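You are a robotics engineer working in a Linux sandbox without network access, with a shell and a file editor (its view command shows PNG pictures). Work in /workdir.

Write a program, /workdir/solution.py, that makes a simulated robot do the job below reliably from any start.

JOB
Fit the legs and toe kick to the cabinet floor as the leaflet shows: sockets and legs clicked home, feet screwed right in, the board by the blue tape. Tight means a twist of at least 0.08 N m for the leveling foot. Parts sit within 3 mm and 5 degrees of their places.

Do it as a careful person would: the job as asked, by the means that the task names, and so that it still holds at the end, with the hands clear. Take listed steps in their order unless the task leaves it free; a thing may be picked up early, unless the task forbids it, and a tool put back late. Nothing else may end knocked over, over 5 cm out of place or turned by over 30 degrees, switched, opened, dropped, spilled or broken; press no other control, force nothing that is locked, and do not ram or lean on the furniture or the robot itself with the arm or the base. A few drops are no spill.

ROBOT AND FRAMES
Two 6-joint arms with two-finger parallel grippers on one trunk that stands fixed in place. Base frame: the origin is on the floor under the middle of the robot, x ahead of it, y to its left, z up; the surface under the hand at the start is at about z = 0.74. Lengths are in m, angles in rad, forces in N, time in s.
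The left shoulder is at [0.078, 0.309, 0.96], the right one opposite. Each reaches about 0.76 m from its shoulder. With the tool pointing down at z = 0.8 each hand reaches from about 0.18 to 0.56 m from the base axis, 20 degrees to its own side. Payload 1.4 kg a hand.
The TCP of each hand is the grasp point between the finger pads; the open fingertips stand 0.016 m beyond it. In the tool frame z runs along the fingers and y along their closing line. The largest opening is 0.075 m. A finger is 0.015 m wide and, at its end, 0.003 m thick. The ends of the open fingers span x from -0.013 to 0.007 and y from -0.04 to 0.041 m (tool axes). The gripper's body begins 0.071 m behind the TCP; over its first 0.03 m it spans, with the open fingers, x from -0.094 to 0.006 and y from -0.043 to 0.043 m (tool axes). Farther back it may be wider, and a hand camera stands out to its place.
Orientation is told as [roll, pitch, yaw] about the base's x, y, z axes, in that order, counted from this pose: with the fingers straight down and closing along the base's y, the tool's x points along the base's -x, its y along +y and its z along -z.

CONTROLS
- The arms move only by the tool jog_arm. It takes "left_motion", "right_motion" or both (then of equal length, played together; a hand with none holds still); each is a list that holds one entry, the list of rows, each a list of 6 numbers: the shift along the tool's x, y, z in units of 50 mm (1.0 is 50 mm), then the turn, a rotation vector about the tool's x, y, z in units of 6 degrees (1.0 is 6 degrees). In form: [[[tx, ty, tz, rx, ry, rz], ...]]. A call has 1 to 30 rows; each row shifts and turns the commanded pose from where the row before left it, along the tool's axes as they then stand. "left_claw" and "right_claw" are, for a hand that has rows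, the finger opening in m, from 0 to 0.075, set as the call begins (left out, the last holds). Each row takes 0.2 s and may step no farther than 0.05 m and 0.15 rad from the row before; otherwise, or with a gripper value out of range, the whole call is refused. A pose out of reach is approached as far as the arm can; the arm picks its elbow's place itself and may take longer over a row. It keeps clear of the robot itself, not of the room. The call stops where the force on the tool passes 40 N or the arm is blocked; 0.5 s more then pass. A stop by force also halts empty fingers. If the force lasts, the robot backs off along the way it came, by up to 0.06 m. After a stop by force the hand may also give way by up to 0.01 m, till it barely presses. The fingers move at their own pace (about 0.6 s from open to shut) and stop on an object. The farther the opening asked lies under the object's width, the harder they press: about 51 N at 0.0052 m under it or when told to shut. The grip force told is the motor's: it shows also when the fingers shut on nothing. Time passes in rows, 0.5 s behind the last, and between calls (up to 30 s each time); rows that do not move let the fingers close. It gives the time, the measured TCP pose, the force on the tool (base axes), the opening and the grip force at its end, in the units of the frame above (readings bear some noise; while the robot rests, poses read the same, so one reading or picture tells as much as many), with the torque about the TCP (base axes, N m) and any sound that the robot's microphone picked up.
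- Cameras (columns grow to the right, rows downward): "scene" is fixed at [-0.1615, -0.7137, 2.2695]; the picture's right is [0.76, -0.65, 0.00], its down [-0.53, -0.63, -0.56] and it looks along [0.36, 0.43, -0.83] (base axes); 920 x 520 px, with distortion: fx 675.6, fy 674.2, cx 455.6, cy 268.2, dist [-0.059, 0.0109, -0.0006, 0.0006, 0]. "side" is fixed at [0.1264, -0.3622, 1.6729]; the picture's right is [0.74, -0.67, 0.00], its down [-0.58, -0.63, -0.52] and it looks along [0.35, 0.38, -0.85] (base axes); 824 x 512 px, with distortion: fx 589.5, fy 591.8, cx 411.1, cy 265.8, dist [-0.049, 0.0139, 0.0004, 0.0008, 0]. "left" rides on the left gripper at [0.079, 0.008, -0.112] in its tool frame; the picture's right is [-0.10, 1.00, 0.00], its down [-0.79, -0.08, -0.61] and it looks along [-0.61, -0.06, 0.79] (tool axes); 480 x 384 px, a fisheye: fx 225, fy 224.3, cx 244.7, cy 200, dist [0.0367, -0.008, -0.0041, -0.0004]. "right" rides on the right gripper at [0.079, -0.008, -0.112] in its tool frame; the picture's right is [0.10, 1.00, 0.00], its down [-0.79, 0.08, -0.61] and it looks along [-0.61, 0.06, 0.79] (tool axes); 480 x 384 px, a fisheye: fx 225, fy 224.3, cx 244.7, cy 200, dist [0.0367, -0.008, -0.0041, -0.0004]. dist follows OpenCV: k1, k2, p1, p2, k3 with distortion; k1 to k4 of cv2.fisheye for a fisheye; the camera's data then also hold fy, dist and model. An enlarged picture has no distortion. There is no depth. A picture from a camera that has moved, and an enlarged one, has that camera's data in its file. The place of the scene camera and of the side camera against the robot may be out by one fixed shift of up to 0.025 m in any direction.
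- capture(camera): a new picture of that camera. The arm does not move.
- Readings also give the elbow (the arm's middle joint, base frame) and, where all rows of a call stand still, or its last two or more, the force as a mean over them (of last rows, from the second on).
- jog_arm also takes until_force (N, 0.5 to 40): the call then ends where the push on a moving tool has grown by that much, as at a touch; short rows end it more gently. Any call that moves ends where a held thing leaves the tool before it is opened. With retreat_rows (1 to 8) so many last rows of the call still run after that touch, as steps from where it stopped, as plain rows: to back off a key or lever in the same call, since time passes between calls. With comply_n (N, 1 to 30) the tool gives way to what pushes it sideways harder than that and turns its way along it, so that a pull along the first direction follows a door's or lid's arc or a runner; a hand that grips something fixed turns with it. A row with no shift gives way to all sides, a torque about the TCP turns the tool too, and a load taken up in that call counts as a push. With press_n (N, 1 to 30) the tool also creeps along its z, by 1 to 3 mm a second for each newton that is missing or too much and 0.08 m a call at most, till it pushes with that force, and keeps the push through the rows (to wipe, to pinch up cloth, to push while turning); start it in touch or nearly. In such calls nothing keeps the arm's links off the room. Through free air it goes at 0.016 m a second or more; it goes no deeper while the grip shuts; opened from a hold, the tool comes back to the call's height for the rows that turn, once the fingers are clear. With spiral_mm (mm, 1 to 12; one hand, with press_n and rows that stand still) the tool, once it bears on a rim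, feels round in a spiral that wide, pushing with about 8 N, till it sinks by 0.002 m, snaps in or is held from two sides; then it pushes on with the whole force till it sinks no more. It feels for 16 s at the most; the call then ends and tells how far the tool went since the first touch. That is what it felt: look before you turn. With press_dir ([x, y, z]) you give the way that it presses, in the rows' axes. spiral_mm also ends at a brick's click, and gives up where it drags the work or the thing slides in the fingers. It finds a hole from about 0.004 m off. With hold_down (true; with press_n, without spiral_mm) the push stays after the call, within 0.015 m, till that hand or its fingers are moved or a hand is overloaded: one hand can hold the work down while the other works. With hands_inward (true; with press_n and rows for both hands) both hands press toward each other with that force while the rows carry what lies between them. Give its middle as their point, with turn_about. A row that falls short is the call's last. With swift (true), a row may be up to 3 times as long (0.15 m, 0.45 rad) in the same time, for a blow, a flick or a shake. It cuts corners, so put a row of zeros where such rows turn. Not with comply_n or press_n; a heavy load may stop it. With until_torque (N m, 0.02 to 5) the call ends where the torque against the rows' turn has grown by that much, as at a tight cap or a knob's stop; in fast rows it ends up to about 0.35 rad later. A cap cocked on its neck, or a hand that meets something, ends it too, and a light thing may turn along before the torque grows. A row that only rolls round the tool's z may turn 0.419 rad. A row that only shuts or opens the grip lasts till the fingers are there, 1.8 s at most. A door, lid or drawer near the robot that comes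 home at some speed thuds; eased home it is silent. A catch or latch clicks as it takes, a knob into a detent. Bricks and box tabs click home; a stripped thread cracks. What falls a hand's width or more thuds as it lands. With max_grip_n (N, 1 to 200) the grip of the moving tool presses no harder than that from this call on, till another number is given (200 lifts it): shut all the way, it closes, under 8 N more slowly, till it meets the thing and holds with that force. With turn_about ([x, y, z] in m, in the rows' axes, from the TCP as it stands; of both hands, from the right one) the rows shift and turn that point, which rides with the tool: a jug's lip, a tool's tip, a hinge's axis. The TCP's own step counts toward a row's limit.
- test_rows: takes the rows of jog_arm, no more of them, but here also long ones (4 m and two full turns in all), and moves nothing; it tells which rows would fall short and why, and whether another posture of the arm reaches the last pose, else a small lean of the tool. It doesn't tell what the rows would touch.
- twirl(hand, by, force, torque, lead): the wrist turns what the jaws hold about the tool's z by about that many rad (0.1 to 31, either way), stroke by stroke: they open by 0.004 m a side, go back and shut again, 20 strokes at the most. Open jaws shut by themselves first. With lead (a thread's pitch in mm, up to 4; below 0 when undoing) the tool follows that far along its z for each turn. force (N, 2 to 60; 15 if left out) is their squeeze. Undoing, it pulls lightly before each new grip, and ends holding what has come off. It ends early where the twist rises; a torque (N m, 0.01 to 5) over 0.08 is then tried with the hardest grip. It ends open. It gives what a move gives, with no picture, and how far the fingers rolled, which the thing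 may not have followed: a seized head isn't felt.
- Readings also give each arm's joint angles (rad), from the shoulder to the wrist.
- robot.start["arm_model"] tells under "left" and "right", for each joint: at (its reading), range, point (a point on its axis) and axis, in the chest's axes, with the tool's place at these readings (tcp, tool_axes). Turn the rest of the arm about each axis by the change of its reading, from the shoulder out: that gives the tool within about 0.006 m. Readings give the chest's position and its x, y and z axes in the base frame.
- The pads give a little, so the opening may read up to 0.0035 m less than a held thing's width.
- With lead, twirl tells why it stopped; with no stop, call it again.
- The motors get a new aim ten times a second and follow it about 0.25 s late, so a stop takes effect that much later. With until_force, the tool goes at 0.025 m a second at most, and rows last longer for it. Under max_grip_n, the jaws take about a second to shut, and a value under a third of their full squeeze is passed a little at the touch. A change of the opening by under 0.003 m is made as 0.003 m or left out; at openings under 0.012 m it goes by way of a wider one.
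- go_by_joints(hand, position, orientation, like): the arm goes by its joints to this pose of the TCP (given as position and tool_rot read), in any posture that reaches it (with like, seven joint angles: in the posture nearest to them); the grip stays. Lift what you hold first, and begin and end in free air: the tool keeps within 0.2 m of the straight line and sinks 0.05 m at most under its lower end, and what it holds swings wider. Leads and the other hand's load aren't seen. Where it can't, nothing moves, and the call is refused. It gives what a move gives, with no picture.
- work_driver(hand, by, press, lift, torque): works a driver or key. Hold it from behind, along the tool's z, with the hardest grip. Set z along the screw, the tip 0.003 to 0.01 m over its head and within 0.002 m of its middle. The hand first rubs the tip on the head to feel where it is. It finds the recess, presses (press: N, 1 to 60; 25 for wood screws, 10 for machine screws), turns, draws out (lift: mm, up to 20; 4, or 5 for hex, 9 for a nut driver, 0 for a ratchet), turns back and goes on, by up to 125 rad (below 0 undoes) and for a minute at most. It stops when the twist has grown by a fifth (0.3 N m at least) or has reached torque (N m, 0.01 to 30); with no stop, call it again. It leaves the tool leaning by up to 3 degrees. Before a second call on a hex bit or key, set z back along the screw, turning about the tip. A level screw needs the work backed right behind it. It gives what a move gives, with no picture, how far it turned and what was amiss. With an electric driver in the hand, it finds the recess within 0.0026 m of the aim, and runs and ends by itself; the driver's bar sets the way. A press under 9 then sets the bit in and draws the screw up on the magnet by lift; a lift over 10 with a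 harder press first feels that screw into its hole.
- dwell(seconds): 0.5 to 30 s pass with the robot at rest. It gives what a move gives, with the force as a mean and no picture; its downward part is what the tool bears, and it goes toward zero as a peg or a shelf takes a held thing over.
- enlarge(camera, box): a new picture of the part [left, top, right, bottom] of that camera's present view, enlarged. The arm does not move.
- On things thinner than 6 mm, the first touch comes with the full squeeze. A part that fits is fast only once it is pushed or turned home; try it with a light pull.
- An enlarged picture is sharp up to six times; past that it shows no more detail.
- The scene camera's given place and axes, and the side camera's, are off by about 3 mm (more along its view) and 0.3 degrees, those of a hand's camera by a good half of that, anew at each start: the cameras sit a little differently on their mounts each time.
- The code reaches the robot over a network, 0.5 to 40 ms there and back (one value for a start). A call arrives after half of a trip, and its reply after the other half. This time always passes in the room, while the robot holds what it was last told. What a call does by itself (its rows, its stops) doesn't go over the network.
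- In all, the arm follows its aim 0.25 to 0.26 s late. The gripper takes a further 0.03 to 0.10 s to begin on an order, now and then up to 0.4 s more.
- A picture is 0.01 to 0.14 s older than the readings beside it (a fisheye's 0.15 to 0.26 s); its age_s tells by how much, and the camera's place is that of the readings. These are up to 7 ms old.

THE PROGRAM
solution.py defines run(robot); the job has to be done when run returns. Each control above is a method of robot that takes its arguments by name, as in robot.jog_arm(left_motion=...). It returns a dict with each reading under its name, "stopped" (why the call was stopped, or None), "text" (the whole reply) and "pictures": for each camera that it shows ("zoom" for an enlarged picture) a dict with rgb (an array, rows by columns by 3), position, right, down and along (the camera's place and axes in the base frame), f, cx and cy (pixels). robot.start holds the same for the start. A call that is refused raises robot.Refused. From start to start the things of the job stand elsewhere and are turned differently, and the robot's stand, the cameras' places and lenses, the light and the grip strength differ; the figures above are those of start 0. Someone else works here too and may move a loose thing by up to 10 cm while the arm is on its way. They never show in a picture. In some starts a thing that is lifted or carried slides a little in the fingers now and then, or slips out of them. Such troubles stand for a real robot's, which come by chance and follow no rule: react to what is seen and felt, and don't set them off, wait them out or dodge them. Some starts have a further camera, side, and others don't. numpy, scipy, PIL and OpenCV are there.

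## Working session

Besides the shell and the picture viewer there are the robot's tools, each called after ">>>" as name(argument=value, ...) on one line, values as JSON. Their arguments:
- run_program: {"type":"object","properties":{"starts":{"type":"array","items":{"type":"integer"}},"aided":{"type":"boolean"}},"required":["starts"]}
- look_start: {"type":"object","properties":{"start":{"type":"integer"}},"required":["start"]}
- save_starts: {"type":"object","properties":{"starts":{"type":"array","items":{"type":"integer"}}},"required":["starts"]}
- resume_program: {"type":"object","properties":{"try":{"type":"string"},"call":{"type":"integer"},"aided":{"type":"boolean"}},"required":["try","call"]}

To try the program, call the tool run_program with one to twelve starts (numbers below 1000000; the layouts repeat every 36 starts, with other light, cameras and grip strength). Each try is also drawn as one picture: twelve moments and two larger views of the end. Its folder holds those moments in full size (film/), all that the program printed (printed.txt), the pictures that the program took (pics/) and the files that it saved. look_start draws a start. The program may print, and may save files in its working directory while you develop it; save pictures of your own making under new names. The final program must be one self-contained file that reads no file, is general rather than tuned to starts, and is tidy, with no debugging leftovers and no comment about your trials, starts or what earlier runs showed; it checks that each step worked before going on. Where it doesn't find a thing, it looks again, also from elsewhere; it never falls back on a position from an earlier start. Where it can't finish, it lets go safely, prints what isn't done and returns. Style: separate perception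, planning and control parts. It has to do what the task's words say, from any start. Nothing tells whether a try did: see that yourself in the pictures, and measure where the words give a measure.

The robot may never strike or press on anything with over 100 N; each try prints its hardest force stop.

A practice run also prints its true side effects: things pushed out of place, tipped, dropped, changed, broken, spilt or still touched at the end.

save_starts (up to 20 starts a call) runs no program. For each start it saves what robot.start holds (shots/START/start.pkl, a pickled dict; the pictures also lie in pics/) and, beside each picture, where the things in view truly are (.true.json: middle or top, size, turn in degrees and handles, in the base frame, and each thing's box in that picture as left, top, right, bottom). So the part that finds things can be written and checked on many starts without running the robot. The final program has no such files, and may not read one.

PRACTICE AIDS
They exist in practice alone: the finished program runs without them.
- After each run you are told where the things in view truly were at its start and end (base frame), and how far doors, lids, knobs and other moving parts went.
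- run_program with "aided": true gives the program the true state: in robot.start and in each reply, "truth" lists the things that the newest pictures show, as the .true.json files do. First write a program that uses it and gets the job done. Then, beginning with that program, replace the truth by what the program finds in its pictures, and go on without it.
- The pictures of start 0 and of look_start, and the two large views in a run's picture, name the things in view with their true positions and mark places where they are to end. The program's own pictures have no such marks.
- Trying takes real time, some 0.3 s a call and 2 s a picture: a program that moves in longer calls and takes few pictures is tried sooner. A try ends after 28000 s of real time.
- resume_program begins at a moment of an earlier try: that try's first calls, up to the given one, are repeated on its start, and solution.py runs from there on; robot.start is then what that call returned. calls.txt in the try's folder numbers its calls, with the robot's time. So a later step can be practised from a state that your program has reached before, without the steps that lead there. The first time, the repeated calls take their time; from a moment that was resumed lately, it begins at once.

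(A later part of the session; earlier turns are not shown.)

```bash
cd /workdir; cat src/b_see.py
```

```text
# ======================================================================================
# Perception
# ======================================================================================


def picture_pose(picture):
    """The pose of a picture's camera, as the robot reads it."""
    pose = shift(*picture["position"])
    pose[:3, :3] = Rotation.from_matrix(np.c_[picture["right"], picture["down"], picture["along"]]).as_matrix()
    return pose


class View:
    """A picture from a hand camera; mount is the camera's pose in the tool frame."""

    def __init__(self, picture, linkage, mount, opening):
        self.linkage, self.mount = linkage, mount
        self.joints = linkage.backward(picture_pose(picture) @ inverse(mount))
        self.rgb = np.asarray(picture["rgb"], np.float32)
        self.log = np.log(self.rgb + 10)
        self.focal = np.array([picture["f"], picture.get("fy") or picture["f"]])
        self.centre = np.array([picture["cx"], picture["cy"]])
        self.fisheye = picture["dist"] if picture.get("model") == "fisheye" else None
        self.size = np.array(self.rgb.shape[1::-1])
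        self.update_pose()
        self.open = self._open_pixels(opening)

    def update_pose(self):
        self.pose = self.linkage.camera_pose(self.joints, self.mount)

    @property
    def eye(self):
        return place_of(self.pose)

    def _bent(self, angle):
        return angle * np.polyval([*self.fisheye[::-1], 1.0], angle ** 2)

    def pixels_of(self, local):
        if self.fisheye is None:
            return self.centre + self.focal * local[..., :2] / np.maximum(local[..., 2:], 1e-3)
        off_axis = np.hypot(local[..., 0], local[..., 1]) + 1e-12
        angle = np.minimum(np.arctan2(off_axis, local[..., 2]), 1.5)
        return self.centre + self.focal * local[..., :2] * (self._bent(angle) / off_axis)[..., None]

    def project(self, points):
        return self.pixels_of((points - self.eye) @ self.pose[:3, :3])

    def on_plane(self, pixels, height):
        """Where the rays of these pixels meet a level plane."""
        flat = (np.asarray(pixels, float) - self.centre) / self.focal
        if self.fisheye is not None:
            angles = np.linspace(0, 1.5, 150)
            flat = unit(flat) * np.tan(np.interp(np.linalg.norm(flat, axis=-1, keepdims=True), self._bent(angles), angles))
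        rays = np.concatenate([flat, np.ones_like(flat[..., :1])], -1) @ self.pose[:3, :3].T
        return self.eye + rays * (height - self.eye[2]) / np.minimum(rays[..., 2:], -1e-3)

    def scale(self, point):
        """Pixels per metre at a point."""
        return self.focal[0] / np.linalg.norm(point - self.eye)

    def fill(self, mask, pixels, value):
        hull = cv2.convexHull(np.clip(pixels, -4000, 4000).round().astype(np.int32))
        cv2.fillConvexPoly(mask, hull, value)

    def _open_pixels(self, opening):
        """Mask of the pixels that show neither the robot's hand nor the rim of the lens."""
        mask = np.zeros(self.rgb.shape[:2], np.uint8)
        mask[3:-3, 3:-3] = 1
        if self.fisheye is not None:
            mask &= cv2.circle(np.zeros_like(mask), tuple(int(c) for c in self.centre), int(1.1 * self.focal[0]), 1, -1)
        bodies = [HAND_BODY.corners()]
        for side, outline in itertools.product((-1, 1), (FINGER[:4], FINGER[2:6], FINGER[4:])):
            x, z, thickness = outline.T
            bodies.append(np.vstack([np.c_[x, side * (opening / 2 + out), z] for out in (0 * x, thickness)]))
        for corners in bodies:
            padded = (corners[:, None] + 2.5 * MM * np.vstack([np.eye(3), -np.eye(3)])).reshape(-1, 3)
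            spans = (corners[:, None] + corners[None]).reshape(-1, 3) / 2
            self.fill(mask, self.pixels_of(apply(inverse(self.mount), np.vstack([padded, spans]))), 0)
        return mask.astype(np.float32)

    def meets(self, points, thing, margin):
        """The multiple of the way to each point at which the sight meets a thing, swollen by the margin."""
        rays, entries = points - self.eye, np.full(len(points), np.inf)
        near = np.linalg.norm(np.cross(unit(rays), thing.middle - self.eye), axis=1) < thing.shape.radius + 2 * margin
        if near.any():
            entries[near] = thing.shape.entry(apply(inverse(thing.pose), self.eye), rays[near] @ thing.pose[:3, :3], -margin)
        return entries

    def shows(self, points, others=(), tint=np.zeros(3)):
        """Which points are in the picture, not hidden by the hand or the others, and not seen against a like tint."""
        seen = sample(self.open, self.project(points)) > 0.5
        for thing in others:
            seen &= self.meets(points, thing, 1 * MM) > (9.0 if unit(thing.shape.tints[0]) @ unit(tint) > 0.85 else 0.985)
        return seen


def sample(image, pixels):
    """Image values at an array of pixel places; zero outside the image."""
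    if pixels.size == 0:
        return np.zeros(pixels.shape[:-1] + image.shape[2:])
    grid = pixels.reshape(-1, pixels.shape[-2] if pixels.ndim > 1 else 1, 2).astype(np.float32)
    return cv2.remap(image, grid, None, cv2.INTER_LINEAR).reshape(pixels.shape[:-1] + image.shape[2:])


class Outline:
    """The edges of a shape that a view should show, and how they move in it when the shape moves."""

    def __init__(self, view, shape, pose, others=()):
        eye = apply(inverse(pose), view.eye)
        edges = np.vstack([shape.edges] + [self._flanks(solid, eye, shape.spacing) for solid in shape.solids if solid.round])
        rays = edges[:, :3] - eye
        if shape.flat:
            side = edges[:, 2] * (np.cross(edges[:, 3:], UP) * rays).sum(1) * view.focal[0] / (rays ** 2).sum(1)
            seen = (edges[:, 2] == 0) | (side > 3)  # a lower edge shows where the side over it is some pixels wide
        else:
            seen = shape.entry(eye, rays, 0.3 * MM) > 1
        seen &= np.linalg.norm(np.cross(edges[:, 3:], unit(rays)), axis=1) > 0.2
        self.expected = np.count_nonzero(seen)
        seen &= view.shows(apply(pose, edges[:, :3]), others, shape.tints[0])
        edges, rays = edges[seen], rays[seen]
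        across = np.cross(edges[:, 3:], UP) if shape.flat else unit(np.cross(edges[:, 3:], rays))
        if shape.flat:
            self.border = np.ones(len(edges), bool)
        else:
            ahead, behind = (np.isfinite(shape.entry(eye, rays + side * 1.2 * MM * across)) for side in (1, -1))
            self.border = ahead != behind
            across[ahead & ~behind] *= -1
        self.view, self.shape = view, shape
        self.points, self.tangents, self.across = edges[:, :3], edges[:, 3:], across
        self.move_to(pose)

    @staticmethod
    def _flanks(solid, eye, spacing):
        """The two lines along which the sight grazes a cylinder."""
        radius, (bottom, top) = solid.half[0] / MM, (solid.middle[2] + np.array([-1, 1]) * solid.half[2]) / MM
        spread = np.arccos(min(1.0, solid.half[0] / (np.hypot(*eye[:2]) + 1e-9)))
        feet = [radius * np.array([np.cos(a), np.sin(a)]) for a in np.arctan2(eye[1], eye[0]) + np.array([-spread, spread])]
        return np.vstack([line((*foot, bottom), (*foot, top), spacing) for foot in feet])[:None if spread > 0.2 else 0]

    def move_to(self, pose):
        """Project the edges anew; flow tells how their pixels follow a twist about the shape's middle."""
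        points, rotation = apply(pose, self.points), pose[:3, :3]
        self.pixels = self.view.project(points)
        slope = np.stack([self.view.project(points + 1e-5 * axis) - self.pixels for axis in np.eye(3)], -1) / 1e-5
        tangents = unit(np.einsum("nij,nj->ni", slope, self.tangents @ rotation.T))
        self.normals = tangents[:, ::-1] * [1, -1]
        self.normals *= np.sign(np.einsum("ni,nij,nj->n", self.normals, slope, self.across @ rotation.T))[:, None]
        levers = points - apply(pose, self.shape.middle)
        self.flow = np.concatenate([slope, np.cross(levers[:, None], slope)], -1)
        self.normal_flow = np.einsum("ni,nij->nj", self.normals, self.flow)
        self.scale = self.view.scale(apply(pose, self.shape.middle))

    @cached_property
    def tinted(self):
        return self.view.log @ self.shape.tints.T

    def contrasts(self, twists):
        """The mean contrast along the border after each twist, taken over a width that suits their spread."""
        used, view = np.flatnonzero(self.border), self.view
        used = used[::1 + len(used) // 160]
        reaches = np.maximum(np.array([1.3, self.shape.spacing * (4.8 if self.shape.flat else 1.6)]) * MM * self.scale, [1.5, 2.0])
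        reach = np.clip(0.7 * np.sqrt(np.mean((twists @ self.normal_flow[used].T) ** 2)), *reaches)
        image = np.atleast_3d(cv2.blur(self.tinted, (2 * int(0.7 * reach) + 1,) * 2))
        pixels = self.pixels[used] + (twists @ self.flow[used].reshape(-1, 6).T).reshape(len(twists), -1, 2)
        inner, outer = pixels - reach * self.normals[used], pixels + reach * self.normals[used]
        contrast = np.tanh(1.3 * (sample(image, inner) - sample(image, outer)).max(-1))
        return (contrast * sample(view.open, inner) * sample(view.open, outer)).mean(1)


def outlines_in(looks, shape, pose):
    """A shape's outline in each view that shows enough of it. Looks are views, each with the things that may hide it there."""
    outlines = (Outline(view, shape, pose, others) for view, others in looks.items())
    return [outline for outline in outlines if np.count_nonzero(outline.border) >= 10]


@dataclass
class Sighting:
    pose: np.ndarray
    covariance: np.ndarray
    match: float  # share of the edges in view, or of the border alone, that the picture bears out
    detail: float  # that share of all those edges
    in_view: float  # share of the edges that nothing hides

    def good(self, match=0.55, in_view=0.25):
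        return self.match >= match and self.in_view >= in_view


def doubt(millimetres, degrees, frame=np.eye(4)):
    """Covariance of a twist from its standard deviations along and about a frame's axes."""
    axes = np.kron(np.eye(2), frame[:3, :3])
    sizes = np.r_[np.broadcast_to(millimetres, 3) * MM, np.broadcast_to(degrees, 3) * DEG]
    return axes @ np.diag(sizes ** 2) @ axes.T


def search(looks, shape, pose, covariance, rounds=7, count=500):
    """Coarse pose: draw poses round the guess and close in on those whose border has the most contrast."""
    outlines, random = outlines_in(looks, shape, pose), np.random.default_rng(0)
    information, spread, total, best = inverse(covariance), 2.0 * covariance, np.zeros(6), 0.0
    for _ in range(rounds if outlines else 0):
        twists = random.standard_normal((count, 6)) @ np.linalg.cholesky(spread).T
        twists[0] = 0
        scores = np.mean([outline.contrasts(twists) for outline in outlines], 0)
        order = np.argsort(0.004 * np.einsum("ni,ij,nj->n", twists + total, information, twists + total) - scores)
        elite = twists[order[:count // 16]]
        step, best = elite[:len(elite) // 3].mean(0), scores[order[0]]
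        spread = 1.3 * (elite - step).T @ (elite - step) / len(elite) + 0.04 * spread
        pose, total = moved(pose, step, apply(pose, shape.middle)), total + step
        for outline in outlines:
            outline.move_to(pose)
    return pose, float(best)


def find_edges(outline, reach):
    """Offset along each normal to the best edge within reach, and how clear that edge is."""
    steps = np.arange(-reach - 3, reach + 3.01, 0.5)
    colours = sample(outline.view.rgb, outline.pixels[:, None] + steps[:, None] * outline.normals[:, None]) + 10
    light = colours ** 1.6
    slope = np.linalg.norm(gaussian_filter1d(light, 1.6, axis=1, order=1), axis=2)
    change = gaussian_filter1d(np.log(colours), 1.6, axis=1, order=1) * 5
    contrast = np.where(outline.border[:, None], outline.shape.contrast(-change), 1.2 * np.linalg.norm(change, axis=2))
    peaks = np.zeros(slope.shape, bool)
    peaks[:, 1:-1] = (slope[:, 1:-1] >= slope[:, :-2]) & (slope[:, 1:-1] > slope[:, 2:])
    merit = peaks * (np.abs(steps) <= reach) * np.clip(contrast, 0, 0.8) * (1 - 0.5 * (steps / reach) ** 2)
    rows, best = np.arange(len(merit)), np.clip(merit.argmax(1), 1, len(steps) - 2)
    before, at, after = (slope[rows, best + k] for k in (-1, 0, 1))
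    offsets = steps[best] + 0.25 * np.clip((before - after) / np.minimum(before - 2 * at + after, -1e-6), -1, 1)
    return offsets, np.clip((merit[rows, best] - 0.08) / 0.2, 0, 1)


def refine(looks, shape, pose, guess, covariance):
    """Exact pose: fit the shape's edges to those of the pictures, starting near them."""
    information, centred = inverse(covariance), shift(*shape.middle)

    def edges(outline, width):
        """For each point: its offset from the picture's edge and its flow, both in grains; its clearness, its weight and its kind."""
        grain = max(0.6, shape.grain * outline.scale)
        offsets, clear = find_edges(outline, round(2 * width * grain) + 1)
        trust = clear * np.where(outline.border, 1, 0.6) / (1 + clear.sum() / (40 if shape.flat else 12))  # neighbouring points err alike
        return offsets / grain, outline.normal_flow / grain, clear, trust, outline.points[:, 2] == 0 if shape.flat else outline.border

    for width in (4.0, 2.5, 1.6, 1.0, 1.0):
        outlines = outlines_in(looks, shape, pose)
        if not outlines:
            return Sighting(guess, covariance, 0.0, 0.0, 0.0)
        offsets, flow, clear, trust, plain = map(np.concatenate, zip(*(edges(outline, width) for outline in outlines)))
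        strayed, twist = twist_between(guess @ centred, pose @ centred), np.zeros(6)
        for _ in range(4):
            weights = trust / (1 + ((offsets - flow @ twist) / width) ** 2) ** 2
            normal = flow.T @ (flow * weights[:, None]) + information
            twist = np.linalg.solve(normal, flow.T @ (weights * offsets) - information @ strayed)
        pose = moved(pose, twist, apply(pose, shape.middle))
    hits, expected = (np.abs(offsets - flow @ twist) < 1.6) & (clear > 0.4), sum(outline.expected for outline in outlines)
    return Sighting(pose, inverse(normal), max(hits[plain].sum() / max(plain.sum(), 1), hits.mean()), hits.mean(), len(hits) / expected)


def locate(looks, shape, guess, covariance):
    """Where a thing is that should be near the guess."""
    starts = [search(looks, shape, guess, covariance)[0], guess]
    sightings = [refine(looks, shape, starts[0], guess, covariance)]
    if sightings[0].detail < 0.97 if shape.flat else sightings[0].match < 0.85:
        starts[0] = search(looks, shape, guess, 2 * covariance, rounds=9, count=1200)[0]
        sightings += [refine(looks, shape, start, guess, covariance) for start in starts]
    return max(sightings, key=lambda sighting: (sighting.match + sighting.detail) * min(sighting.in_view, 0.5) ** 0.3)


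def locate_board(looks, guess, covariance):
    """Like locate; but since some of the board's long edges fit in many places, a middling fit is tried anew from round about."""
    best, random = locate(looks, BOARD, guess, covariance), np.random.default_rng(0)
    for twist in random.multivariate_normal(np.zeros(6), 2 * covariance, 6):
        if best.match < 0.85:
            start = search(looks, BOARD, moved(guess, twist, apply(guess, BOARD.middle)), covariance, rounds=9)[0]
            other = refine(looks, BOARD, start, guess, covariance)
            best = other if other.match > best.match + 0.05 else best
    return best


def carried(lever):
    """The matrix that takes a twist about one point to the same twist about a point that lies the lever away."""
    matrix = np.eye(6)
    matrix[:3, 3:] = np.cross(np.eye(3), lever).T
    return matrix


def pivot_doubt(lever, millimetres, degrees, frame=np.eye(4)):
    """Covariance of a thing's twist when it may shift, and turn about a pivot from which it lies the lever away."""
    return carried(lever) @ doubt(millimetres, degrees, frame) @ carried(lever).T


def camera_doubt(view, point, millimetres, degrees):
    """Covariance of a thing's seeming twist about a point, when the camera's own pose is in doubt."""
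    return pivot_doubt(point - view.eye, millimetres, degrees)


def from_above(view, image, xs, ys, height):
    """The image laid out on a level grid, and the mask of the cells that the view shows."""
    pixels = view.project(np.stack(np.broadcast_arrays(xs[None], ys[:, None], height), -1))
    return sample(image, pixels), sample(view.open, pixels)


def guess_panel(view, count=4):
    """The likeliest poses of a bright oblong with a blue strip on it."""
    cell = 6 * MM
    xs, ys = np.arange(-0.05, 0.95, cell), np.arange(-0.6, 0.8, cell)
    log, shown = from_above(view, view.log, xs, ys, PANEL_Z)
    bright, blue = log[..., 2], log[..., 2] - log[..., 0]
    bright = np.tanh(3 * (bright - np.percentile(bright[shown > 0], 95) + 0.4)) * shown
    blue = np.tanh(3 * np.maximum(blue - np.median(blue[bright > 0.5]) - 0.2, 0)) * shown
    grid = np.stack(np.meshgrid(*[np.arange(-48, 49) * cell] * 2, [0.0]), -1)[:, :, 0]
    found = []
    for yaw in np.arange(0, 360, 4) * DEG:
        x, y, _ = np.moveaxis(apply(turn("z", -yaw), grid), -1, 0) / MM
        outside = np.maximum(np.abs(x) - 205, np.abs(y) - 135)
        strip = (np.abs(x) < 100) & (np.abs(y - 86) < 16)
        inner, outer = (outside < 0) & (outside > -36), (outside > 0) & (outside < 36)
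        score = (cv2.filter2D(bright.astype(np.float32), -1, (inner / inner.sum() - outer / outer.sum()).astype(np.float32))
                 + cv2.filter2D(blue.astype(np.float32), -1, (strip / strip.sum()).astype(np.float32)))
        row, column = np.unravel_index(score.argmax(), score.shape)
        found.append((score.max(), shift(xs[column], ys[row], PANEL_Z) @ turn("z", yaw)))
    return [pose for _, pose in sorted(found, key=lambda item: -item[0])[:3 * count:3]]


def blobs(view, shape, middle, span, known):
    """Places within span of the middle where something of a shape's colour stands out, the clearest first."""
    cell, height = 4 * MM, TABLE_Z + 22 * MM
    xs, ys = (np.arange(centre - span, centre + span, cell) for centre in middle[:2])
    cells = np.stack(np.broadcast_arrays(xs[None], ys[:, None], height), -1).reshape(-1, 3)
    tinted, weight = from_above(view, view.log @ shape.tints.mean(0), xs, ys, height)
    for thing in known:
        weight *= np.isinf(view.meets(cells, thing, 4 * MM)).reshape(weight.shape)

    def mean(size):
        return cv2.GaussianBlur(tinted * weight, (0, 0), size / cell) / (cv2.GaussianBlur(weight, (0, 0), size / cell) + 0.05)

    response = (mean(13 * MM) - mean(45 * MM)) * cv2.GaussianBlur(weight, (0, 0), 8 * MM / cell)
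    rows, columns = np.nonzero((response > 0.2) & (response == cv2.dilate(response, np.ones((9, 9)))))
    order = np.argsort(-response[rows, columns])
    return [np.array([xs[column], ys[row], height]) for row, column in zip(rows[order], columns[order])]


def identify(view, shapes, spot, support, others, least=0.62):
    """Which of the shapes rests near the spot, and how; None if none of them matches that well."""
    found, aim_doubt = [], camera_doubt(view, spot, 3, 0.6)
    for shape, rest in [(shape, rest) for shape in shapes for rest in shape.rests]:
        tilt = lean_of(rest)
        count = 1 if shape.round and abs(np.sin(tilt)) < 0.1 else 8
        guesses = [shape.resting(spot, support, rest, k * (1 if shape is LEG else 2) * np.pi / count) for k in range(count)]
        trials = [(*search({view: others}, shape, guess, aim_doubt + doubt((spread, spread, 1), (1.5, 1.5, 18)), count=300 + 600 // count), guess)
                  for guess in guesses for spread in ((12, 4) if count == 1 else (12,))]
        for pose, score, guess in sorted(trials, key=lambda trial: -trial[1])[:2]:
            if score > 0.3:
                guess = moved(guess, twist_between(guess, pose) * [1, 1, 0, 0, 0, 1])
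                sighting = refine({view: others}, shape, pose, guess, aim_doubt + doubt((6, 6, 1), (2, 2, 10)))
                likely = 0.15 * (tilt == 0 and shape.round) - 0.1 * (tilt > 3)
                if sighting.match > 0.5 and has_colour(view, shape, sighting.pose, others):
                    found.append((sighting.match + 0.5 * sighting.detail + likely, sighting, shape))
    _, sighting, shape = max(found, key=lambda item: item[0], default=(0, None, None))
    return Thing(shape, sighting.pose, shape is not LEG) if found and sighting.good(max(least, 1.42 - sighting.in_view), 0.55) else None


def identify_askew(view, shapes, spot, support, others):
    """The like for a part that leans on something, in any attitude at all."""
    found, aim_doubt = [], camera_doubt(view, spot, 3, 0.6)
    for shape in shapes:
        guesses = [shape.resting(spot, support, turn("y", tilt * DEG) @ turn("z", spin * DEG), yaw * DEG)
                   for tilt in range(15, 180, 30) for yaw in np.linspace(0, 360, 3 + int(9 * np.sin(tilt * DEG)), endpoint=False)
                   for spin in range(0, 360, 360 if shape.round else 45)]
        trials = [search({view: others}, shape, guess, aim_doubt + doubt((10, 10, 3), 12), count=250) for guess in guesses]
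        for pose, _ in sorted(trials, key=lambda trial: -trial[1])[:12]:
            sighting = locate({view: others}, shape, pose, doubt(4, 8))
            if sighting.good(0.75, 0.6) and has_colour(view, shape, sighting.pose, others):
                found.append((sighting.match + sighting.detail, Thing(shape, sighting.pose, shape is not LEG)))
    return max(found, key=lambda item: item[0], default=(0, None))[1]


def has_colour(view, shape, pose, others):
    """Whether the inside of a shape's outline has that shape's colour, nearly all the way round."""
    outline = Outline(view, shape, pose, others)
    if np.count_nonzero(outline.border) < 10:
        return False
    pixels, across = outline.pixels[outline.border], outline.normals[outline.border] * 2 * MM * view.scale(place_of(pose))
    change = sample(view.log, pixels - across) - sample(view.log, pixels + across)
    least, usual = np.percentile(shape.contrast(change), [25, 50])
    brighter, on_wood = np.median(change.mean(1)), np.median(change[:, 2] - change[:, 0]) > 0.15
    if shape is FOOT:
        return least > (0.45 if on_wood else 0.25) and usual < 3 and (-0.3 if on_wood else -0.75) < brighter < 0.6
    return least > 0.28 and usual > 0.45 and (shape is CLIP or brighter < -0.22)


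def tell_ends(view, leg, others):
    """Settle which way round a leg is, if the view shows whether one of its ends is open."""
    upper = apply(inverse(leg.pose), view.eye)[2] > 40 * MM
    end = (leg.pose if upper else leg.pose @ LEG_FLIPPED) @ shift(0, 0, 80 * MM)
    bore = apply(end, np.vstack([circle(radius, 0, 12)[:, :3] for radius in (3, 6, 8.5)]))
    rim = apply(end, circle(13.3, 0, 24)[:, :3])
    if unit(view.eye - place_of(end)) @ end[:3, 2] > 0.25 and view.shows(np.vstack([bore, rim]), others).mean() > 0.9:
        grey = view.log.mean(2)
        depth = np.median(sample(grey, view.project(rim))) - np.percentile(sample(grey, view.project(bore)), 30)
        if depth > 0.3 or abs(depth) < 0.12:
            leg.pose = leg.pose if upper == (depth > 0.3) else leg.pose @ LEG_FLIPPED
            leg.ends_known = True


def find_channel(view, home, others):
    """The pose of a fitted clip that may be turned any way from its home; None if its channel is hidden."""
    others, trials = [*others, Thing(CLIP_RING, home)], []
    for guess in home @ turn("z", np.arange(0, 360, 20) * DEG):
        unsure = pivot_doubt(guess[:3, :3] @ CLIP_CHANNEL.middle, 1.0, (0.3, 0.3, 8))
        pose, score = search({view: others}, CLIP_CHANNEL, guess, unsure, rounds=5, count=160)
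        trials.append(((score - 0.3) * np.count_nonzero(Outline(view, CLIP_CHANNEL, pose, others).border), pose, unsure))
    _, pose, unsure = max(trials, key=lambda trial: trial[0])
    sighting = refine({view: others}, CLIP_CHANNEL, pose, pose, unsure)
    return home @ turn("z", yaw_of(inverse(home) @ sighting.pose)) if sighting.good(0.45, 0.3) else None


def calibrate(panel_pose, looks):
    """Fit the arms' errors and the panel's pose to (view, sighting of the panel) pairs; returns that pose."""
    linkages = list(dict.fromkeys(view.linkage for view, _ in looks))
    seen = []
    for view, sighting in looks:
        lever = carried(place_of(sighting.pose) - place_of(view.linkage.true_pose(view.joints)))
        play = lever @ view.linkage.jacobian(view.joints) * 0.15 * DEG
        weight = inverse(np.linalg.cholesky(sighting.covariance + play @ play.T + doubt(0.5, 0.05)))
        seen.append((view, inverse(view.pose) @ sighting.pose, weight))

    def panel_at(values):
        return shift(values[0], values[1], 0) @ level(panel_pose, PANEL_Z) @ turn("z", values[2])

    def misses(values):
        for linkage, errors in zip(linkages, values[3:].reshape(len(linkages), -1)):
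            linkage.errors = errors * Linkage.ERROR_SIZE
        usual = [place_of(linkage.true_pose(Linkage.USUAL) - linkage.forward(Linkage.USUAL)) / (5 * MM) for linkage in linkages]
        return np.concatenate([values[3:]] + usual + [
            weight @ twist_between(panel_at(values), view.linkage.camera_pose(view.joints, view.mount) @ local)
            for view, local, weight in seen])

    start = np.concatenate([np.zeros(3)] + [linkage.errors / Linkage.ERROR_SIZE for linkage in linkages])
    best = least_squares(misses, start, loss="cauchy", f_scale=3.0, x_scale="jac", max_nfev=25).x
    misses(best)
    for (view, sighting), (_, local, _) in zip(looks, seen):
        view.update_pose()
        sighting.pose = view.pose @ local
    return panel_at(best)


def find_rack(panel, sockets):
    """The pose of the strip in which the sockets stand: along the line that most of them are on, beside the panel."""
    spots = [apply(inverse(panel.pose), thing.middle)[:2] for thing in sockets if lean_of(thing.pose) < 0.1]
    best = 0, None
    for first, second in itertools.permutations([spot for spot in spots if abs(spot[0]) < 0.3], 2):
        along = unit(second - first)
        votes = sum(abs((spot - first) @ [along[1], -along[0]]) < 4 * MM for spot in spots)
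        if along[1] > np.cos(9 * DEG) and votes > best[0]:
            middle = first + along * (25 * MM - first[1])
            best = votes, level(panel.pose @ shift(*middle) @ turn("z", -np.arcsin(along[0])), TABLE_Z)
    return best[1]
```

```bash
cd /workdir; cat src/e_job.py; cat src/g_job.py
```

```text
# How far off a board in the hand may be, in millimetres and degrees: as it is, and when it may have slid in the fingers.
HELD_BOARD, SHIFTED_BOARD = ((2.5, 1.8, 2.5), (1.5, 1.2, 0.8)), ((10, 1.8, 8), (1.5, 4, 0.8))


class Scout:
    """Moves the arms through free air and keeps the world model true with their cameras."""

    # Spots to look at, in the panel's frame, and the kinds of part that are laid out there.
    PART_SPOTS = [((-0.33, -0.04), (SOCKET, LEG)), ((-0.33, 0.18), (SOCKET, LEG)), ((0.35, -0.04), (FOOT, CLIP)), ((0.35, 0.18), (FOOT, CLIP))]
    # Looks that show an arm's errors: place along the panel, distance, and bearing, slant and roll in degrees.
    TRIAL_LOOKS = [(0.05, 0.42, 0, 30, 0), (0.1, 0.33, 35, 25, -35), (0.1, 0.33, -35, 25, 35), (0.12, 0.3, 0, 55, 0),
                   (0.1, 0.3, 20, 10, 70), (0.1, 0.3, -20, 10, -70), (0.14, 0.26, 0, 15, 0), (0.24, 0.3, 0, 35, 0)]

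    def __init__(self, world, arms, planner):
        self.world, self.arms, self.planner = world, arms, planner

    def park(self, arm):
        if np.abs(arm.joints - PARKED).max() > 0.1:
            arm.travel(*self.planner.route(arm, PARKED, arm.width))

    def go(self, arm, joints, claw=None, alone=True, exact=True):
        """Bring an arm to these joint angles, or near them; the other one first gets out of the way."""
        if self.world.panel:
            self.world.move_panel(level(self.world.panel.pose, PANEL_Z))
        for other in self.arms:
            if alone and other is not arm and not other.load:
                self.park(other)
        if not arm.travel(*self.planner.route(arm, joints, max(arm.width, claw or 0)), claw) and exact:
            raise Setback(f"the {arm.side} arm fell short of its goal")

    def look_at(self, point, distance, arms=None, alone=True, **wishes):
        """Bring the best placed free hand's camera to bear on a point; returns the arm and its view, or None twice."""
        choices = [(*self.planner.viewpoint(arm, point, distance, alone=alone, **wishes), arm) for arm in arms or self.arms if not arm.load]
        _, joints, arm = min(choices, key=lambda choice: choice[0])
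        if joints is None:
            return None, None
        self.go(arm, joints, WIDEST, alone, exact=False)
        return arm, arm.view()

    def post_watcher(self, arm, point, distance, slant, hiders=(), across=False):
        """Have the other hand's camera look along the panel, or across it, at a point where this arm works; returns that other arm."""
        watcher = next(other for other in self.arms if other is not arm)
        outward, (along, sight) = point - watcher.linkage.base, self.world.panel.pose[:3, :2].T
        sight = sight if across else along * np.sign(along @ (arm.linkage.base - watcher.linkage.base))
        hiders = [*hiders, *arm.body()] + [thing for thing in self.world.things() if thing.shape in (BOARD, LEAFLET, FOOT)]
        bearing = np.clip(wrap(np.arctan2(sight[1], sight[0]) - np.arctan2(outward[1], outward[0])), -60 * DEG, 60 * DEG)
        if not self.look_at(point, distance, [watcher], False, bearing=bearing, slant=slant, hiders=hiders)[1]:
            raise Setback(f"the {watcher.side} hand finds no place from which to watch")
        return watcher

    def on_panel(self, x, y, z=0.0):
        return apply(self.world.panel.pose, np.array([x, y, z]))

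    # ---------------------------------------------------------------- the panel

    def find_panel(self):
        """Look over the table until the panel shows; returns the view and the sighting."""
        for slant, spot, arm in itertools.product((25, 40), [(0.42, 0.15), (0.42, -0.05), (0.42, 0.35)], self.arms):
            view = None if arm.load else self.look_at(np.r_[spot, PANEL_Z], 0.5, [arm], slant=slant * DEG)[1]
            if view:
                sightings = [locate({view: []}, PANEL, guess, camera_doubt(view, place_of(guess), 15, 3) + doubt(8, 1.5))
                             for guess in guess_panel(view)]
                best = max(sightings, key=lambda sighting: sighting.match * sighting.in_view)
                if best.good(0.6 if self.world.fitted else 0.7, 0.45):
                    return view, best
        raise Setback("the cabinet floor is not to be seen")

    def learn_arms(self):
        """Find the panel, and learn from looks at it where each hand truly is."""
        looks = [self.find_panel()]
        panel = self.world.panel = Thing(PANEL, calibrate(looks[0][1].pose, looks))
        self.guard_leaflet(panel.pose @ shift(0, 0.16, 0))
        for arm in sorted(self.arms, key=lambda arm: arm.linkage is not looks[0][0].linkage):
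            side = np.sign(apply(inverse(panel.pose), arm.linkage.base)[0])
            for along, distance, *angles in self.TRIAL_LOOKS:
                wishes = dict(zip(("bearing", "slant", "roll"), np.array(angles) * DEG))
                view = self.look_at(self.on_panel(side * along, 0), distance, [arm], **wishes)[1]
                if view:
                    known = sum(seen.linkage is arm.linkage for seen, _ in looks)
                    unsure = camera_doubt(view, place_of(panel.pose), *((18, 4), (12, 2.5), (7, 1.5))[min(known, 2)])
                    sighting = locate({view: []}, PANEL, panel.pose, unsure)
                    if sighting.good(0.7, 0.3):
                        looks.append((view, sighting))
                        panel.pose = calibrate(panel.pose, looks)
            if sum(view.linkage is arm.linkage for view, _ in looks) < 3:
                raise Setback(f"the {arm.side} hand has too poor a view of the cabinet floor")

    def check_panel(self):
        """Look whether the panel has been moved, with the hands kept high."""
        with self.world.hands_over(0.12):
            arm, view = self.look_at(place_of(self.world.panel.pose), 0.42)
            if not view or not self.match_panel(arm, view):
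                self.world.move_panel(self.find_panel()[1].pose)

    def in_the_way(self, arm, without=()):
        """The things that may hide something from an arm's camera."""
        for other in self.arms:
            if other.load:
                other.load.thing.pose = other.pose @ other.load.seat
        things = self.world.things() + [other.load.thing for other in self.arms if other.load]
        things += [part for other in self.arms if other is not arm for part in other.body()]
        return [thing for thing in things if thing not in without and thing.shape not in (PANEL, RACK, LEAFLET)]

    def match_panel(self, arm, view):
        """Set the panel, with all that is fitted to it, where this view shows it; returns the sighting, or None."""
        guess, others = self.world.panel.pose, self.in_the_way(arm)
        for slide in (3, 14):
            unsure = camera_doubt(view, place_of(guess), 4, 0.8) + doubt((slide, slide, 0.1), (0.1, 0.1, slide / 4))
            sighting = locate({view: others}, PANEL, guess, unsure)
            if sighting.good(0.62, 0.08):
                self.world.move_panel(sighting.pose)
                return sighting
        return None

    def sight_panel(self, arm, view):
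        sighting = self.match_panel(arm, view)
        if not sighting:
            raise Setback("the cabinet floor is not where it was")
        return sighting

    # ---------------------------------------------------------------- the board and the leaflet

    def guard_leaflet(self, board_pose):
        """Keep the hands out of all the room behind the board in which the leaflet may stand."""
        self.world.fixtures = [thing for thing in self.world.fixtures if thing.shape is not LEAFLET] + [
            Thing(LEAFLET, level(board_pose, TABLE_Z) @ shift(x, 0.045, 0) @ LEAFLET_LEAN) for x in (-0.1, 0.1)]

    def find_board(self, touched=False):
        """Look for the board behind the panel. One that has been touched may be in its clips or on the panel too, or stand askew."""
        known = [(inverse(self.world.panel.pose) @ thing.pose)[:2, 3] for thing in self.world.at_hand(BOARD)]
        self.world.loose = [thing for thing in self.world.loose if thing.shape is not BOARD]
        free, spots = doubt((25, 18, 1), (0.7, 0.3, 5)), [*known, *itertools.product((0, -0.08, 0.08), (0.2, 0.16, 0.25, 0.3))]
        guesses = [(shift(x, y, TABLE_Z - PANEL_Z), free) for x, y in spots if y > 0.135]
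        if touched:
            in_clips = inverse(self.world.panel.pose) @ self.world.home(BOARD, None) @ turn("x", -5 * DEG)
            guesses[1:1] = [(in_clips, pivot_doubt(BOARD.middle, (12, 1, 1), (4, 0.3, 0.3))), (np.eye(4), free)]
            guesses += [(shift(0, y, -10 * MM), doubt((25, 18, 6), (8, 2, 5))) for y in (0.15, 0.19)]
        for distance, slant in ((0.42, 35), (0.5, 50), (0.35, 20)):
            arm, view = self.look_at(self.on_panel(0, 0.17), distance, slant=slant * DEG)
            if view and self.match_panel(arm, view):
                look, best = self.panel_look(arm, view), None
                for guess, unsure in guesses:
                    sighting = locate_board(look, guess, unsure)
                    best = sighting if sighting.good(best.match + 0.02 if best else 0.62, 0.25) else best
                    if best and best.match > 0.85:
                        break
                if best:
                    board = Thing(BOARD, self.world.panel.pose @ best.pose)
                    self.world.loose.append(board)
                    if touched:
                        self.watch_board(arm)
                        closer = locate_board(self.board_looks(arm), best.pose, best.covariance + doubt((3, 4, 1), (3, 0.3, 1)))
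                        best = closer if closer.good(0.6, 0.05) else best
                    self.world.move_panel(level(self.world.panel.pose, PANEL_Z))
                    board.pose = self.world.panel.pose @ best.pose
                    return board
        raise Setback("the board is not to be seen")

    def find_leaflet(self, board):
        frame = level(board.pose, TABLE_Z)
        self.guard_leaflet(frame)
        view = self.look_at(apply(frame, np.array([0, 0.14, 0.15])), 0.55, slant=65 * DEG)[1]
        if view:
            unsure = doubt((18, 15, 2), (1.5, 0.4, 4), frame)
            best = max((locate({view: [board]}, LEAFLET, frame @ shift(x, 0.06, 0) @ LEAFLET_LEAN, unsure) for x in np.arange(-0.16, 0.17, 0.04)),
                       key=lambda sighting: sighting.match * sighting.in_view ** 0.3)
            if best.good(0.55, 0.25):
                self.world.fixtures = [thing for thing in self.world.fixtures if thing.shape is not LEAFLET] + [Thing(LEAFLET, best.pose)]

    # ---------------------------------------------------------------- the small parts

    def survey(self):
        """Find everything that is laid out on the table."""
        self.world.loose, self.world.panel_origin = [], place_of(self.world.panel.pose)
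        self.find_leaflet(self.find_board())
        for spot, shapes in self.PART_SPOTS:
            self.look_over(self.on_panel(*spot), shapes)
        rack = find_rack(self.world.panel, self.world.at_hand(SOCKET))
        if rack is not None:
            self.world.fixtures += [Thing(RACK, rack), Thing(RACK, rack @ shift(RACK_SPAN, 0, 0))]
        self.find_missing()
        self.world.ground = TABLE_Z

    def missing(self):
        held = [arm.load.thing.shape for arm in self.arms if arm.load]
        return [shape for shape in (SOCKET, LEG, FOOT, CLIP) if self.world.missing(shape) > held.count(shape)]

    def find_missing(self, rounds=2):
        """Look for parts that are not accounted for: where one was last seen, then everywhere, and again from other sides."""
        near, self.world.last_seen = self.world.last_seen, None
        spots = [self.on_panel(x, y) for (x, y), _ in self.PART_SPOTS] + [self.on_panel(x, y) for x in (-0.12, 0.12) for y in (-0.04, 0.18)]
        if near is not None:
            spots = [np.r_[near[:2], PANEL_Z]] + sorted(spots, key=lambda spot: np.linalg.norm(spot - near))
        with self.world.hands_over(0.08):
            for attempt, spot in itertools.product(range(rounds), spots):
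                if self.missing():
                    bearing, slant = self.planner.random.uniform((-50, -10), (50, 45)) if attempt else (0, 22)
                    self.look_over(spot, self.missing(), bearing=bearing * DEG, slant=slant * DEG)

    def look_into(self, shape, hole):
        """See whether a part that was lost over its place stands in it."""
        home, near = self.world.home(shape, hole), self.world.last_seen
        if not self.world.missing(shape) or near is not None and np.linalg.norm((near - place_of(home))[:2]) > 60 * MM:
            return
        arm, view = self.look_at(apply(home, shape.middle), 0.3, slant=45 * DEG)
        if view:
            self.sight_panel(arm, view)
            guess, others = self.world.home(shape, hole) @ shift(0, 0, 6 * MM), self.in_the_way(arm)
            zoom = arm.view(apply(guess, shape.middle), shape.radius + 30 * MM)
            sighting = locate({zoom: others}, shape, guess, doubt((1.5, 1.5, 5), (3, 3, 12)))
            if sighting.good(0.7, 0.25) and has_colour(zoom, shape, sighting.pose, others):
                self.world.loose.append(Thing(shape, sighting.pose))

    def look_over(self, spot, shapes, **wishes):
        """Enlarge each blot of the right colour round a spot, and note the parts that are found."""
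        arm, view = self.look_at(spot, 0.36, **wishes)
        for group in ((SOCKET, LEG), (FOOT,), (CLIP,)) if view else ():
            tried = []
            while len(tried) < 12 and set(group) & set(shapes) & set(self.missing()):
                others = self.in_the_way(arm)
                known = others + [thing for thing in self.world.fixtures if thing.shape is LEAFLET and CLIP not in group]
                seeds = [seed for seed in blobs(view, group[0], spot, 0.25, known)
                         if self.on_table(seed) and all(np.linalg.norm(seed - old) > 18 * MM for old in tried)]
                if not seeds:
                    break
                tried.append(seeds[0])
                support = self.world.support(seeds[0])
                seed = view.on_plane(view.project(seeds[0]), support + 22 * MM)
                zoom = arm.view(seed, 0.085)
                thing = identify(zoom, group, seed, support, others)
                if thing and thing.shape in self.missing() and all(np.linalg.norm(thing.middle - other.middle) > 25 * MM for other in others):
                    self.world.loose.append(thing)
                    if not thing.ends_known:
                        tell_ends(zoom, thing, others)

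    def on_table(self, point):
        x, y, _ = apply(inverse(self.world.panel.pose), point)
        return -0.56 < x < 0.62 and -0.26 < y < 0.44

    def sight(self, arm, thing, again=False):
        """Measure a loose thing anew, with less doubt if that is done again. If it is gone, strike it off."""
        shape, others, millimetres = thing.shape, self.in_the_way(arm, [thing]), 2.0 if again else 4.0
< truncated lines 245-290 >
...t.detail + lead < 1.95:
                other = locate({view: others}, shape, guess, unsure(slide))
                if other.match + other.detail > max(best.match + best.detail + lead, 1.25):
                    best = other
        if best.good(0.55, 0.08):
            load.seat, load.thing.pose = inverse(arm.pose) @ best.pose, best.pose
        return best.good(0.55, 0.08)

    def sight_fitted(self, arm, view, thing, lean=1.0, rise=0.3, spin=0.1):
        """Measure a fitted part, which may lean about its hole, stand high or be turned by so many degrees and millimetres."""
        unsure = pivot_doubt((thing.middle - place_of(self.world.panel.pose)) * UP, (1, 1, rise), (lean, lean, spin)) + doubt(0.5, 0.05)
        sighting = locate({view: self.in_the_way(arm, [thing])}, thing.shape, thing.pose, unsure)
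        if sighting.good(0.5, 0.05):
            thing.pose = sighting.pose
        return sighting.good(0.5, 0.05)

    def gauge(self, arm, hole, lean):
        """Measure the held part and what is to take it, which may lean by so many degrees; returns the part's home."""
        shape = arm.load.thing.shape
        panel = self.sight_panel(arm, arm.view())
        home = self.world.home(shape, hole)
        top, bottom = apply(arm.load.thing.pose, 2 * shape.middle[2] * UP), apply(home, (DEPTH[shape] - 20 * MM) * UP)
        zoom = arm.view((top + bottom) / 2, np.linalg.norm(top - bottom) / 2 + 35 * MM)
        self.sight_load(arm, 0.4, zoom)
        if shape is SOCKET:
            closer = refine({zoom: self.in_the_way(arm)}, PANEL, panel.pose, panel.pose, panel.covariance)
            if closer.good(0.6, 0):
                self.world.move_panel(closer.pose)
            return self.world.home(shape, hole)
        receiver = self.world.fitted[RECEIVER[shape], hole]
        receiver.pose = self.world.home(receiver.shape, hole)
        self.sight_fitted(arm, zoom, receiver, lean)
        home = home @ turn("z", CLIP_LEAD)
        return spun_like(receiver.pose @ shift(0, 0, HOME_HEIGHT[shape] - HOME_HEIGHT[receiver.shape]), home)

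    def height_of_fitted(self, arm, shape, hole, rise=3.0):
        """Measure a part in its place; returns how far it stands over its home, or None if it is not seen there."""
        thing = self.world.fitted[shape, hole]
        self.sight_panel(arm, arm.view())
        before = thing.pose
        if not self.sight_fitted(arm, arm.view(thing.middle, shape.radius + 25 * MM), thing, 1.2, rise, 3.0):
            return None
        if shape.round:
            thing.pose = spun_like(thing.pose, before)
        return apply(inverse(self.world.home(shape, hole)), thing.middle)[2] - shape.middle[2]

    def check_clicked(self):
        """After a pop, look which of the parts that were clicked in has come out."""
        for arm in self.arms:
            arm.pops = 0
        for hole in HOLES:
            shape = next((shape for shape in (LEG, SOCKET) if (shape, hole) in self.world.fitted), None)
            arm = shape and (FOOT, hole) not in self.world.fitted and self.look_at(self.world.fitted[shape, hole].middle, 0.3, slant=45 * DEG)[0]
            if arm:
                height = self.height_of_fitted(arm, shape, hole)
                if height is None or height > 2.5 * MM:
                    self.world.unfit(shape, hole)

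    def clip_turn(self, watcher, hole):
        """The clockwise angle that takes a fitted clip to its home; None if its channel is hidden."""
        self.sight_panel(watcher, watcher.view())
        clip, home = self.world.fitted[CLIP, hole], self.world.home(CLIP, hole)
        zoom = watcher.view(apply(home, CLIP.middle), 75 * MM)
        pose = find_channel(zoom, home, self.in_the_way(watcher, [clip]))
        if pose is None:
            return None
        clip.pose = pose
        self.sight_fitted(watcher, zoom, clip, lean=0.3, spin=4)
        return yaw_of(inverse(home) @ clip.pose)

    # ---------------------------------------------------------------- the board at its place

    def watch_board(self, arm, face=False):
        """Have the other hand's camera watch the board from its end, or else look at its face."""
        self.post_watcher(arm, self.on_panel(0, 0.11, 0.04 + 0.07 * face), 0.5, 55 * DEG, across=face)

    def panel_look(self, arm, view):
        """Move a view into the panel's frame; returns it with the things that may hide the board in it."""
        frame = inverse(self.world.panel.pose)
        view.pose = frame @ view.pose
        return {view: [Thing(thing.shape, frame @ thing.pose) for thing in self.in_the_way(arm) if thing.shape is not BOARD]}

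    def board_looks(self, arm, all_round=False):
        """Views of the board in the panel's frame: the other hand's, from where it is or from all round, and this hand's own."""
        watcher, looks = next(other for other in self.arms if other is not arm), {}
        for face in (True, False) if all_round else (False,):
            with suppress(Setback):
                if all_round:
                    self.watch_board(arm, face)
                panel, view = self.world.panel.pose, watcher.view(self.on_panel(0, 0.06, 0.03), 0.27)
                self.sight_panel(watcher, view)
                looks |= self.panel_look(watcher, view)
                self.world.move_panel(panel)
        if not looks:
            raise Setback(f"the {watcher.side} hand has no view of the board")
        view = arm.view()
        self.match_panel(arm, view)
        return looks | self.panel_look(arm, view)

    def gauge_held_board(self, arm, anew=False):
        """Measure the held board, which lies flat between the pads but may have slid on them; returns its home."""
        load, looks = arm.load, self.board_looks(arm, anew)
        tool, seat = inverse(self.world.panel.pose) @ arm.pose, load.seat
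        seat = moved(seat, np.r_[0, 0, 0, turn_between(seat[:3, 1], np.array([0, np.sign(seat[1, 1]), 0]))], np.zeros(3))
        guess, best = tool @ shift(0, -seat[1, 3], 0) @ seat, None
        for sizes in (SHIFTED_BOARD,) if anew else (HELD_BOARD, SHIFTED_BOARD):
            sighting = locate_board(looks, guess, pivot_doubt(apply(guess, BOARD.middle) - place_of(tool), *sizes, guess))
            best = sighting if sighting.good(best.match + 0.1 if best else 0.48, 0.05) else best
            if best and best.match > 0.72:
                break
        if not best:
            raise Setback("the board in the hand can't be made out")
        load.seat, load.thing.pose = inverse(tool) @ best.pose, self.world.panel.pose @ best.pose
        return self.world.home(BOARD, None)

    def gauge_left_board(self, arm, board, all_round=False):
        """Measure the board that has been let go in its channels; returns the twist by which it is off its home, or None."""
        looks, middle = self.board_looks(arm, all_round), shift(*BOARD.middle)
        home = inverse(self.world.panel.pose) @ self.world.home(BOARD, None)
        unsure = pivot_doubt(BOARD.middle, (6 if all_round else 2.5, 0.8, 0.7), (3, 0.2, 0.2))
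        best = max((locate_board(looks, home @ shift(0, 0.5 * MM, 0) @ turn("x", -lean * DEG), unsure) for lean in (2, 9)),
                   key=lambda sighting: sighting.match)
        if not best.good(0.52, 0.05):
            return None
        board.pose = self.world.panel.pose @ best.pose
        return twist_between(home @ middle, best.pose @ middle)

    def inspect_board(self, board):
        """Bring both cameras to bear on the board in its channels, and measure it; from a second place if need be."""
        for distance, slant in ((0.3, 30), (0.4, 45)):
            arm = self.look_at(self.on_panel(0, 0.09, 0.04), distance, slant=slant * DEG)[0]
            if arm and (miss := self.gauge_left_board(arm, board, all_round=True)) is not None:
                return miss
        return None


# ======================================================================================
# The job
# ======================================================================================


class Job:
    """Takes the leaflet's steps in their order, and goes on after a setback."""

    TRIES = 8

    def __init__(self, robot):
        self.world = World()
        self.arms = [Arm(robot, side) for side in ("left", "right")]
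        self.planner = Planner(self.world, self.arms)
        self.scout = Scout(self.world, self.arms, self.planner)
        self.fitter = Fitter(self.world, self.planner, self.scout)

    @property
    def holder(self):
        return next((arm for arm in self.arms if arm.load), None)

    # ---------------------------------------------------------------- the steps

    def prepare(self, attempt):
        self.scout.learn_arms()
        self.scout.survey()

    def make_room(self, attempt, board=None):
        """Draw the panel nearer where its far side is at the end of the arms' reach, or the board needs the room."""
        pull = None if attempt else self.planner.panel_pull(board)
        if pull:
            self.fitter.pull_panel(*pull)

    def bring(self, shape, hole, attempt):
        """Make one move toward having a part of that shape in its place."""
        if self.world.last_seen is not None or not self.world.at_hand(shape):
            self.scout.look_into(shape, hole)
            self.scout.find_missing()
        for thing in self.world.at_hand(shape):
            self.scout.learn_ends(thing)
        things = [thing for thing in self.world.at_hand(shape) if thing.ends_known]
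        if not things:
            raise Setback(f"no {shape.name} is at hand")
        self.world.move_panel(level(self.world.panel.pose, PANEL_Z))
        home = self.world.home(shape, hole)
        in_place = [thing for thing in things if np.linalg.norm((thing.middle - place_of(home))[:2]) < 30 * MM]
        on_panel = [thing for thing in things if self.world.support(thing.middle) == PANEL_Z]
        moves = (self.planner.next_move(choice, home, attempt) for choice in (in_place, on_panel, things) if choice)
        move = next(filter(None, moves), None)
        if move is None:
            self.fitter.rake(*self.planner.rake(things))
        elif move.final and shape in CLICKING and attempt % 3 < 2 and move.thing.sunk_into(home):
            self.fitter.press_again(move, hole)
        else:
            self.fitter.take(move)
            if move.final:
                self.fitter.insert(move.arm, hole, 1.2 if attempt or shape is FOOT else 0.5)
            else:
                self.fitter.set_down(move.arm, move.goal)

    def fit(self, shape, hole, attempt):
        for _ in range(8):
            if (shape, hole) not in self.world.fitted:
                self.bring(shape, hole, attempt)
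        if (shape, hole) not in self.world.fitted:
            raise Setback(f"no {shape.name} could be brought to its place")
        if shape is FOOT:
            self.fitter.screw(hole)

    def take_board(self, attempt):
        """Take the board; one that no hand can take from its stand is first drawn nearer."""
        for drawn in (False, True):
            board = self.scout.find_board(touched=drawn or attempt > 0)
            plan = self.planner.board_move(board)
            if plan and self.fitter.take_board(*plan):
                return
            if not drawn:
                self.make_room(0, board)
                self.fitter.draw_board(self.scout.find_board(touched=attempt > 0), 10 + attempt)
        raise Setback("the board could not be taken")

    def fit_board(self, attempt):
        """Take the board and put it in; one that is in hand from an earlier try is taken anew only now and then."""
        if attempt % 4 == 3 and self.holder:
            self.fitter.put_aside(self.holder)
        if not self.holder:
            self.take_board(attempt)
        self.fitter.insert_board(self.holder)

    # ---------------------------------------------------------------- their order

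    def undone(self):
        """The parts that are not yet home, in the leaflet's order; within one kind, the far places come first."""
        def reach(hole):
            return min(np.linalg.norm(place_of(self.world.home(BOARD, hole)) - arm.linkage.base) for arm in self.arms)

        return [(shape, hole) for shape, holes in PLACES.items()
                for hole in (sorted(holes, key=reach, reverse=True) if self.world.panel else holes)
                if (shape, hole) not in self.world.fitted or shape is FOOT and hole not in self.world.screwed]

    def recover(self):
        """Free the hands after a setback, and find again what has gone astray."""
        for arm in self.arms:
            if arm.load and arm.width < arm.load.width and not arm.holds(arm.load.width):
                self.world.last_seen, arm.load = place_of(arm.pose), None
            self.fitter.back_off(arm)
            if arm.stalls > 2 and not arm.load:
                arm.unwind(PARKED)
        if self.world.panel:
            self.scout.check_panel()
        for arm in self.arms:
            if arm.load and arm.load.thing.shape is not BOARD:
                self.fitter.put_aside(arm)

    def persist(self, step, *args):
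        """Try a step until it works; returns whether it did."""
        for attempt in range(self.TRIES):
            try:
                if attempt:
                    self.recover()
                step(*args, attempt)
                return True
            except (Setback, ValueError) as setback:
                print(f"Setback: {setback}.")
        return False

    def work(self):
        for _ in range(2 * len(self.undone())):
            if any(arm.pops for arm in self.arms):
                self.persist(lambda attempt: self.scout.check_clicked())
            if not self.undone():
                return
            shape, hole = self.undone()[0]
            if not (self.persist(self.fit_board) if shape is BOARD else self.persist(self.fit, shape, hole)):
                return

    def withdraw(self, attempt):
        """Bring the hands clear of the work, after setting down what they hold."""
        for arm in self.arms:
            if arm.load:
                self.fitter.back_off(arm)
                self.fitter.put_aside(arm)
            self.fitter.back_off(arm)
            self.scout.park(arm)

    def give_up(self):
        for arm in self.arms:
            with suppress(Setback):
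                if arm.load:
                    self.fitter.lower_and_let_go(arm)
                self.fitter.back_off(arm)

    def report(self):
        for shape, hole in self.undone():
            print(f"Not done: the {shape.name}" + (f" at the {hole} hole." if hole else "."))
        if not self.undone():
            print("Done: the sockets, clips, legs, feet and the board are fitted.")


def run(robot):
    job = Job(robot)
    if job.persist(job.prepare) and job.persist(job.make_room):
        job.work()
    if not job.persist(job.withdraw):
        job.give_up()
    job.report()
```

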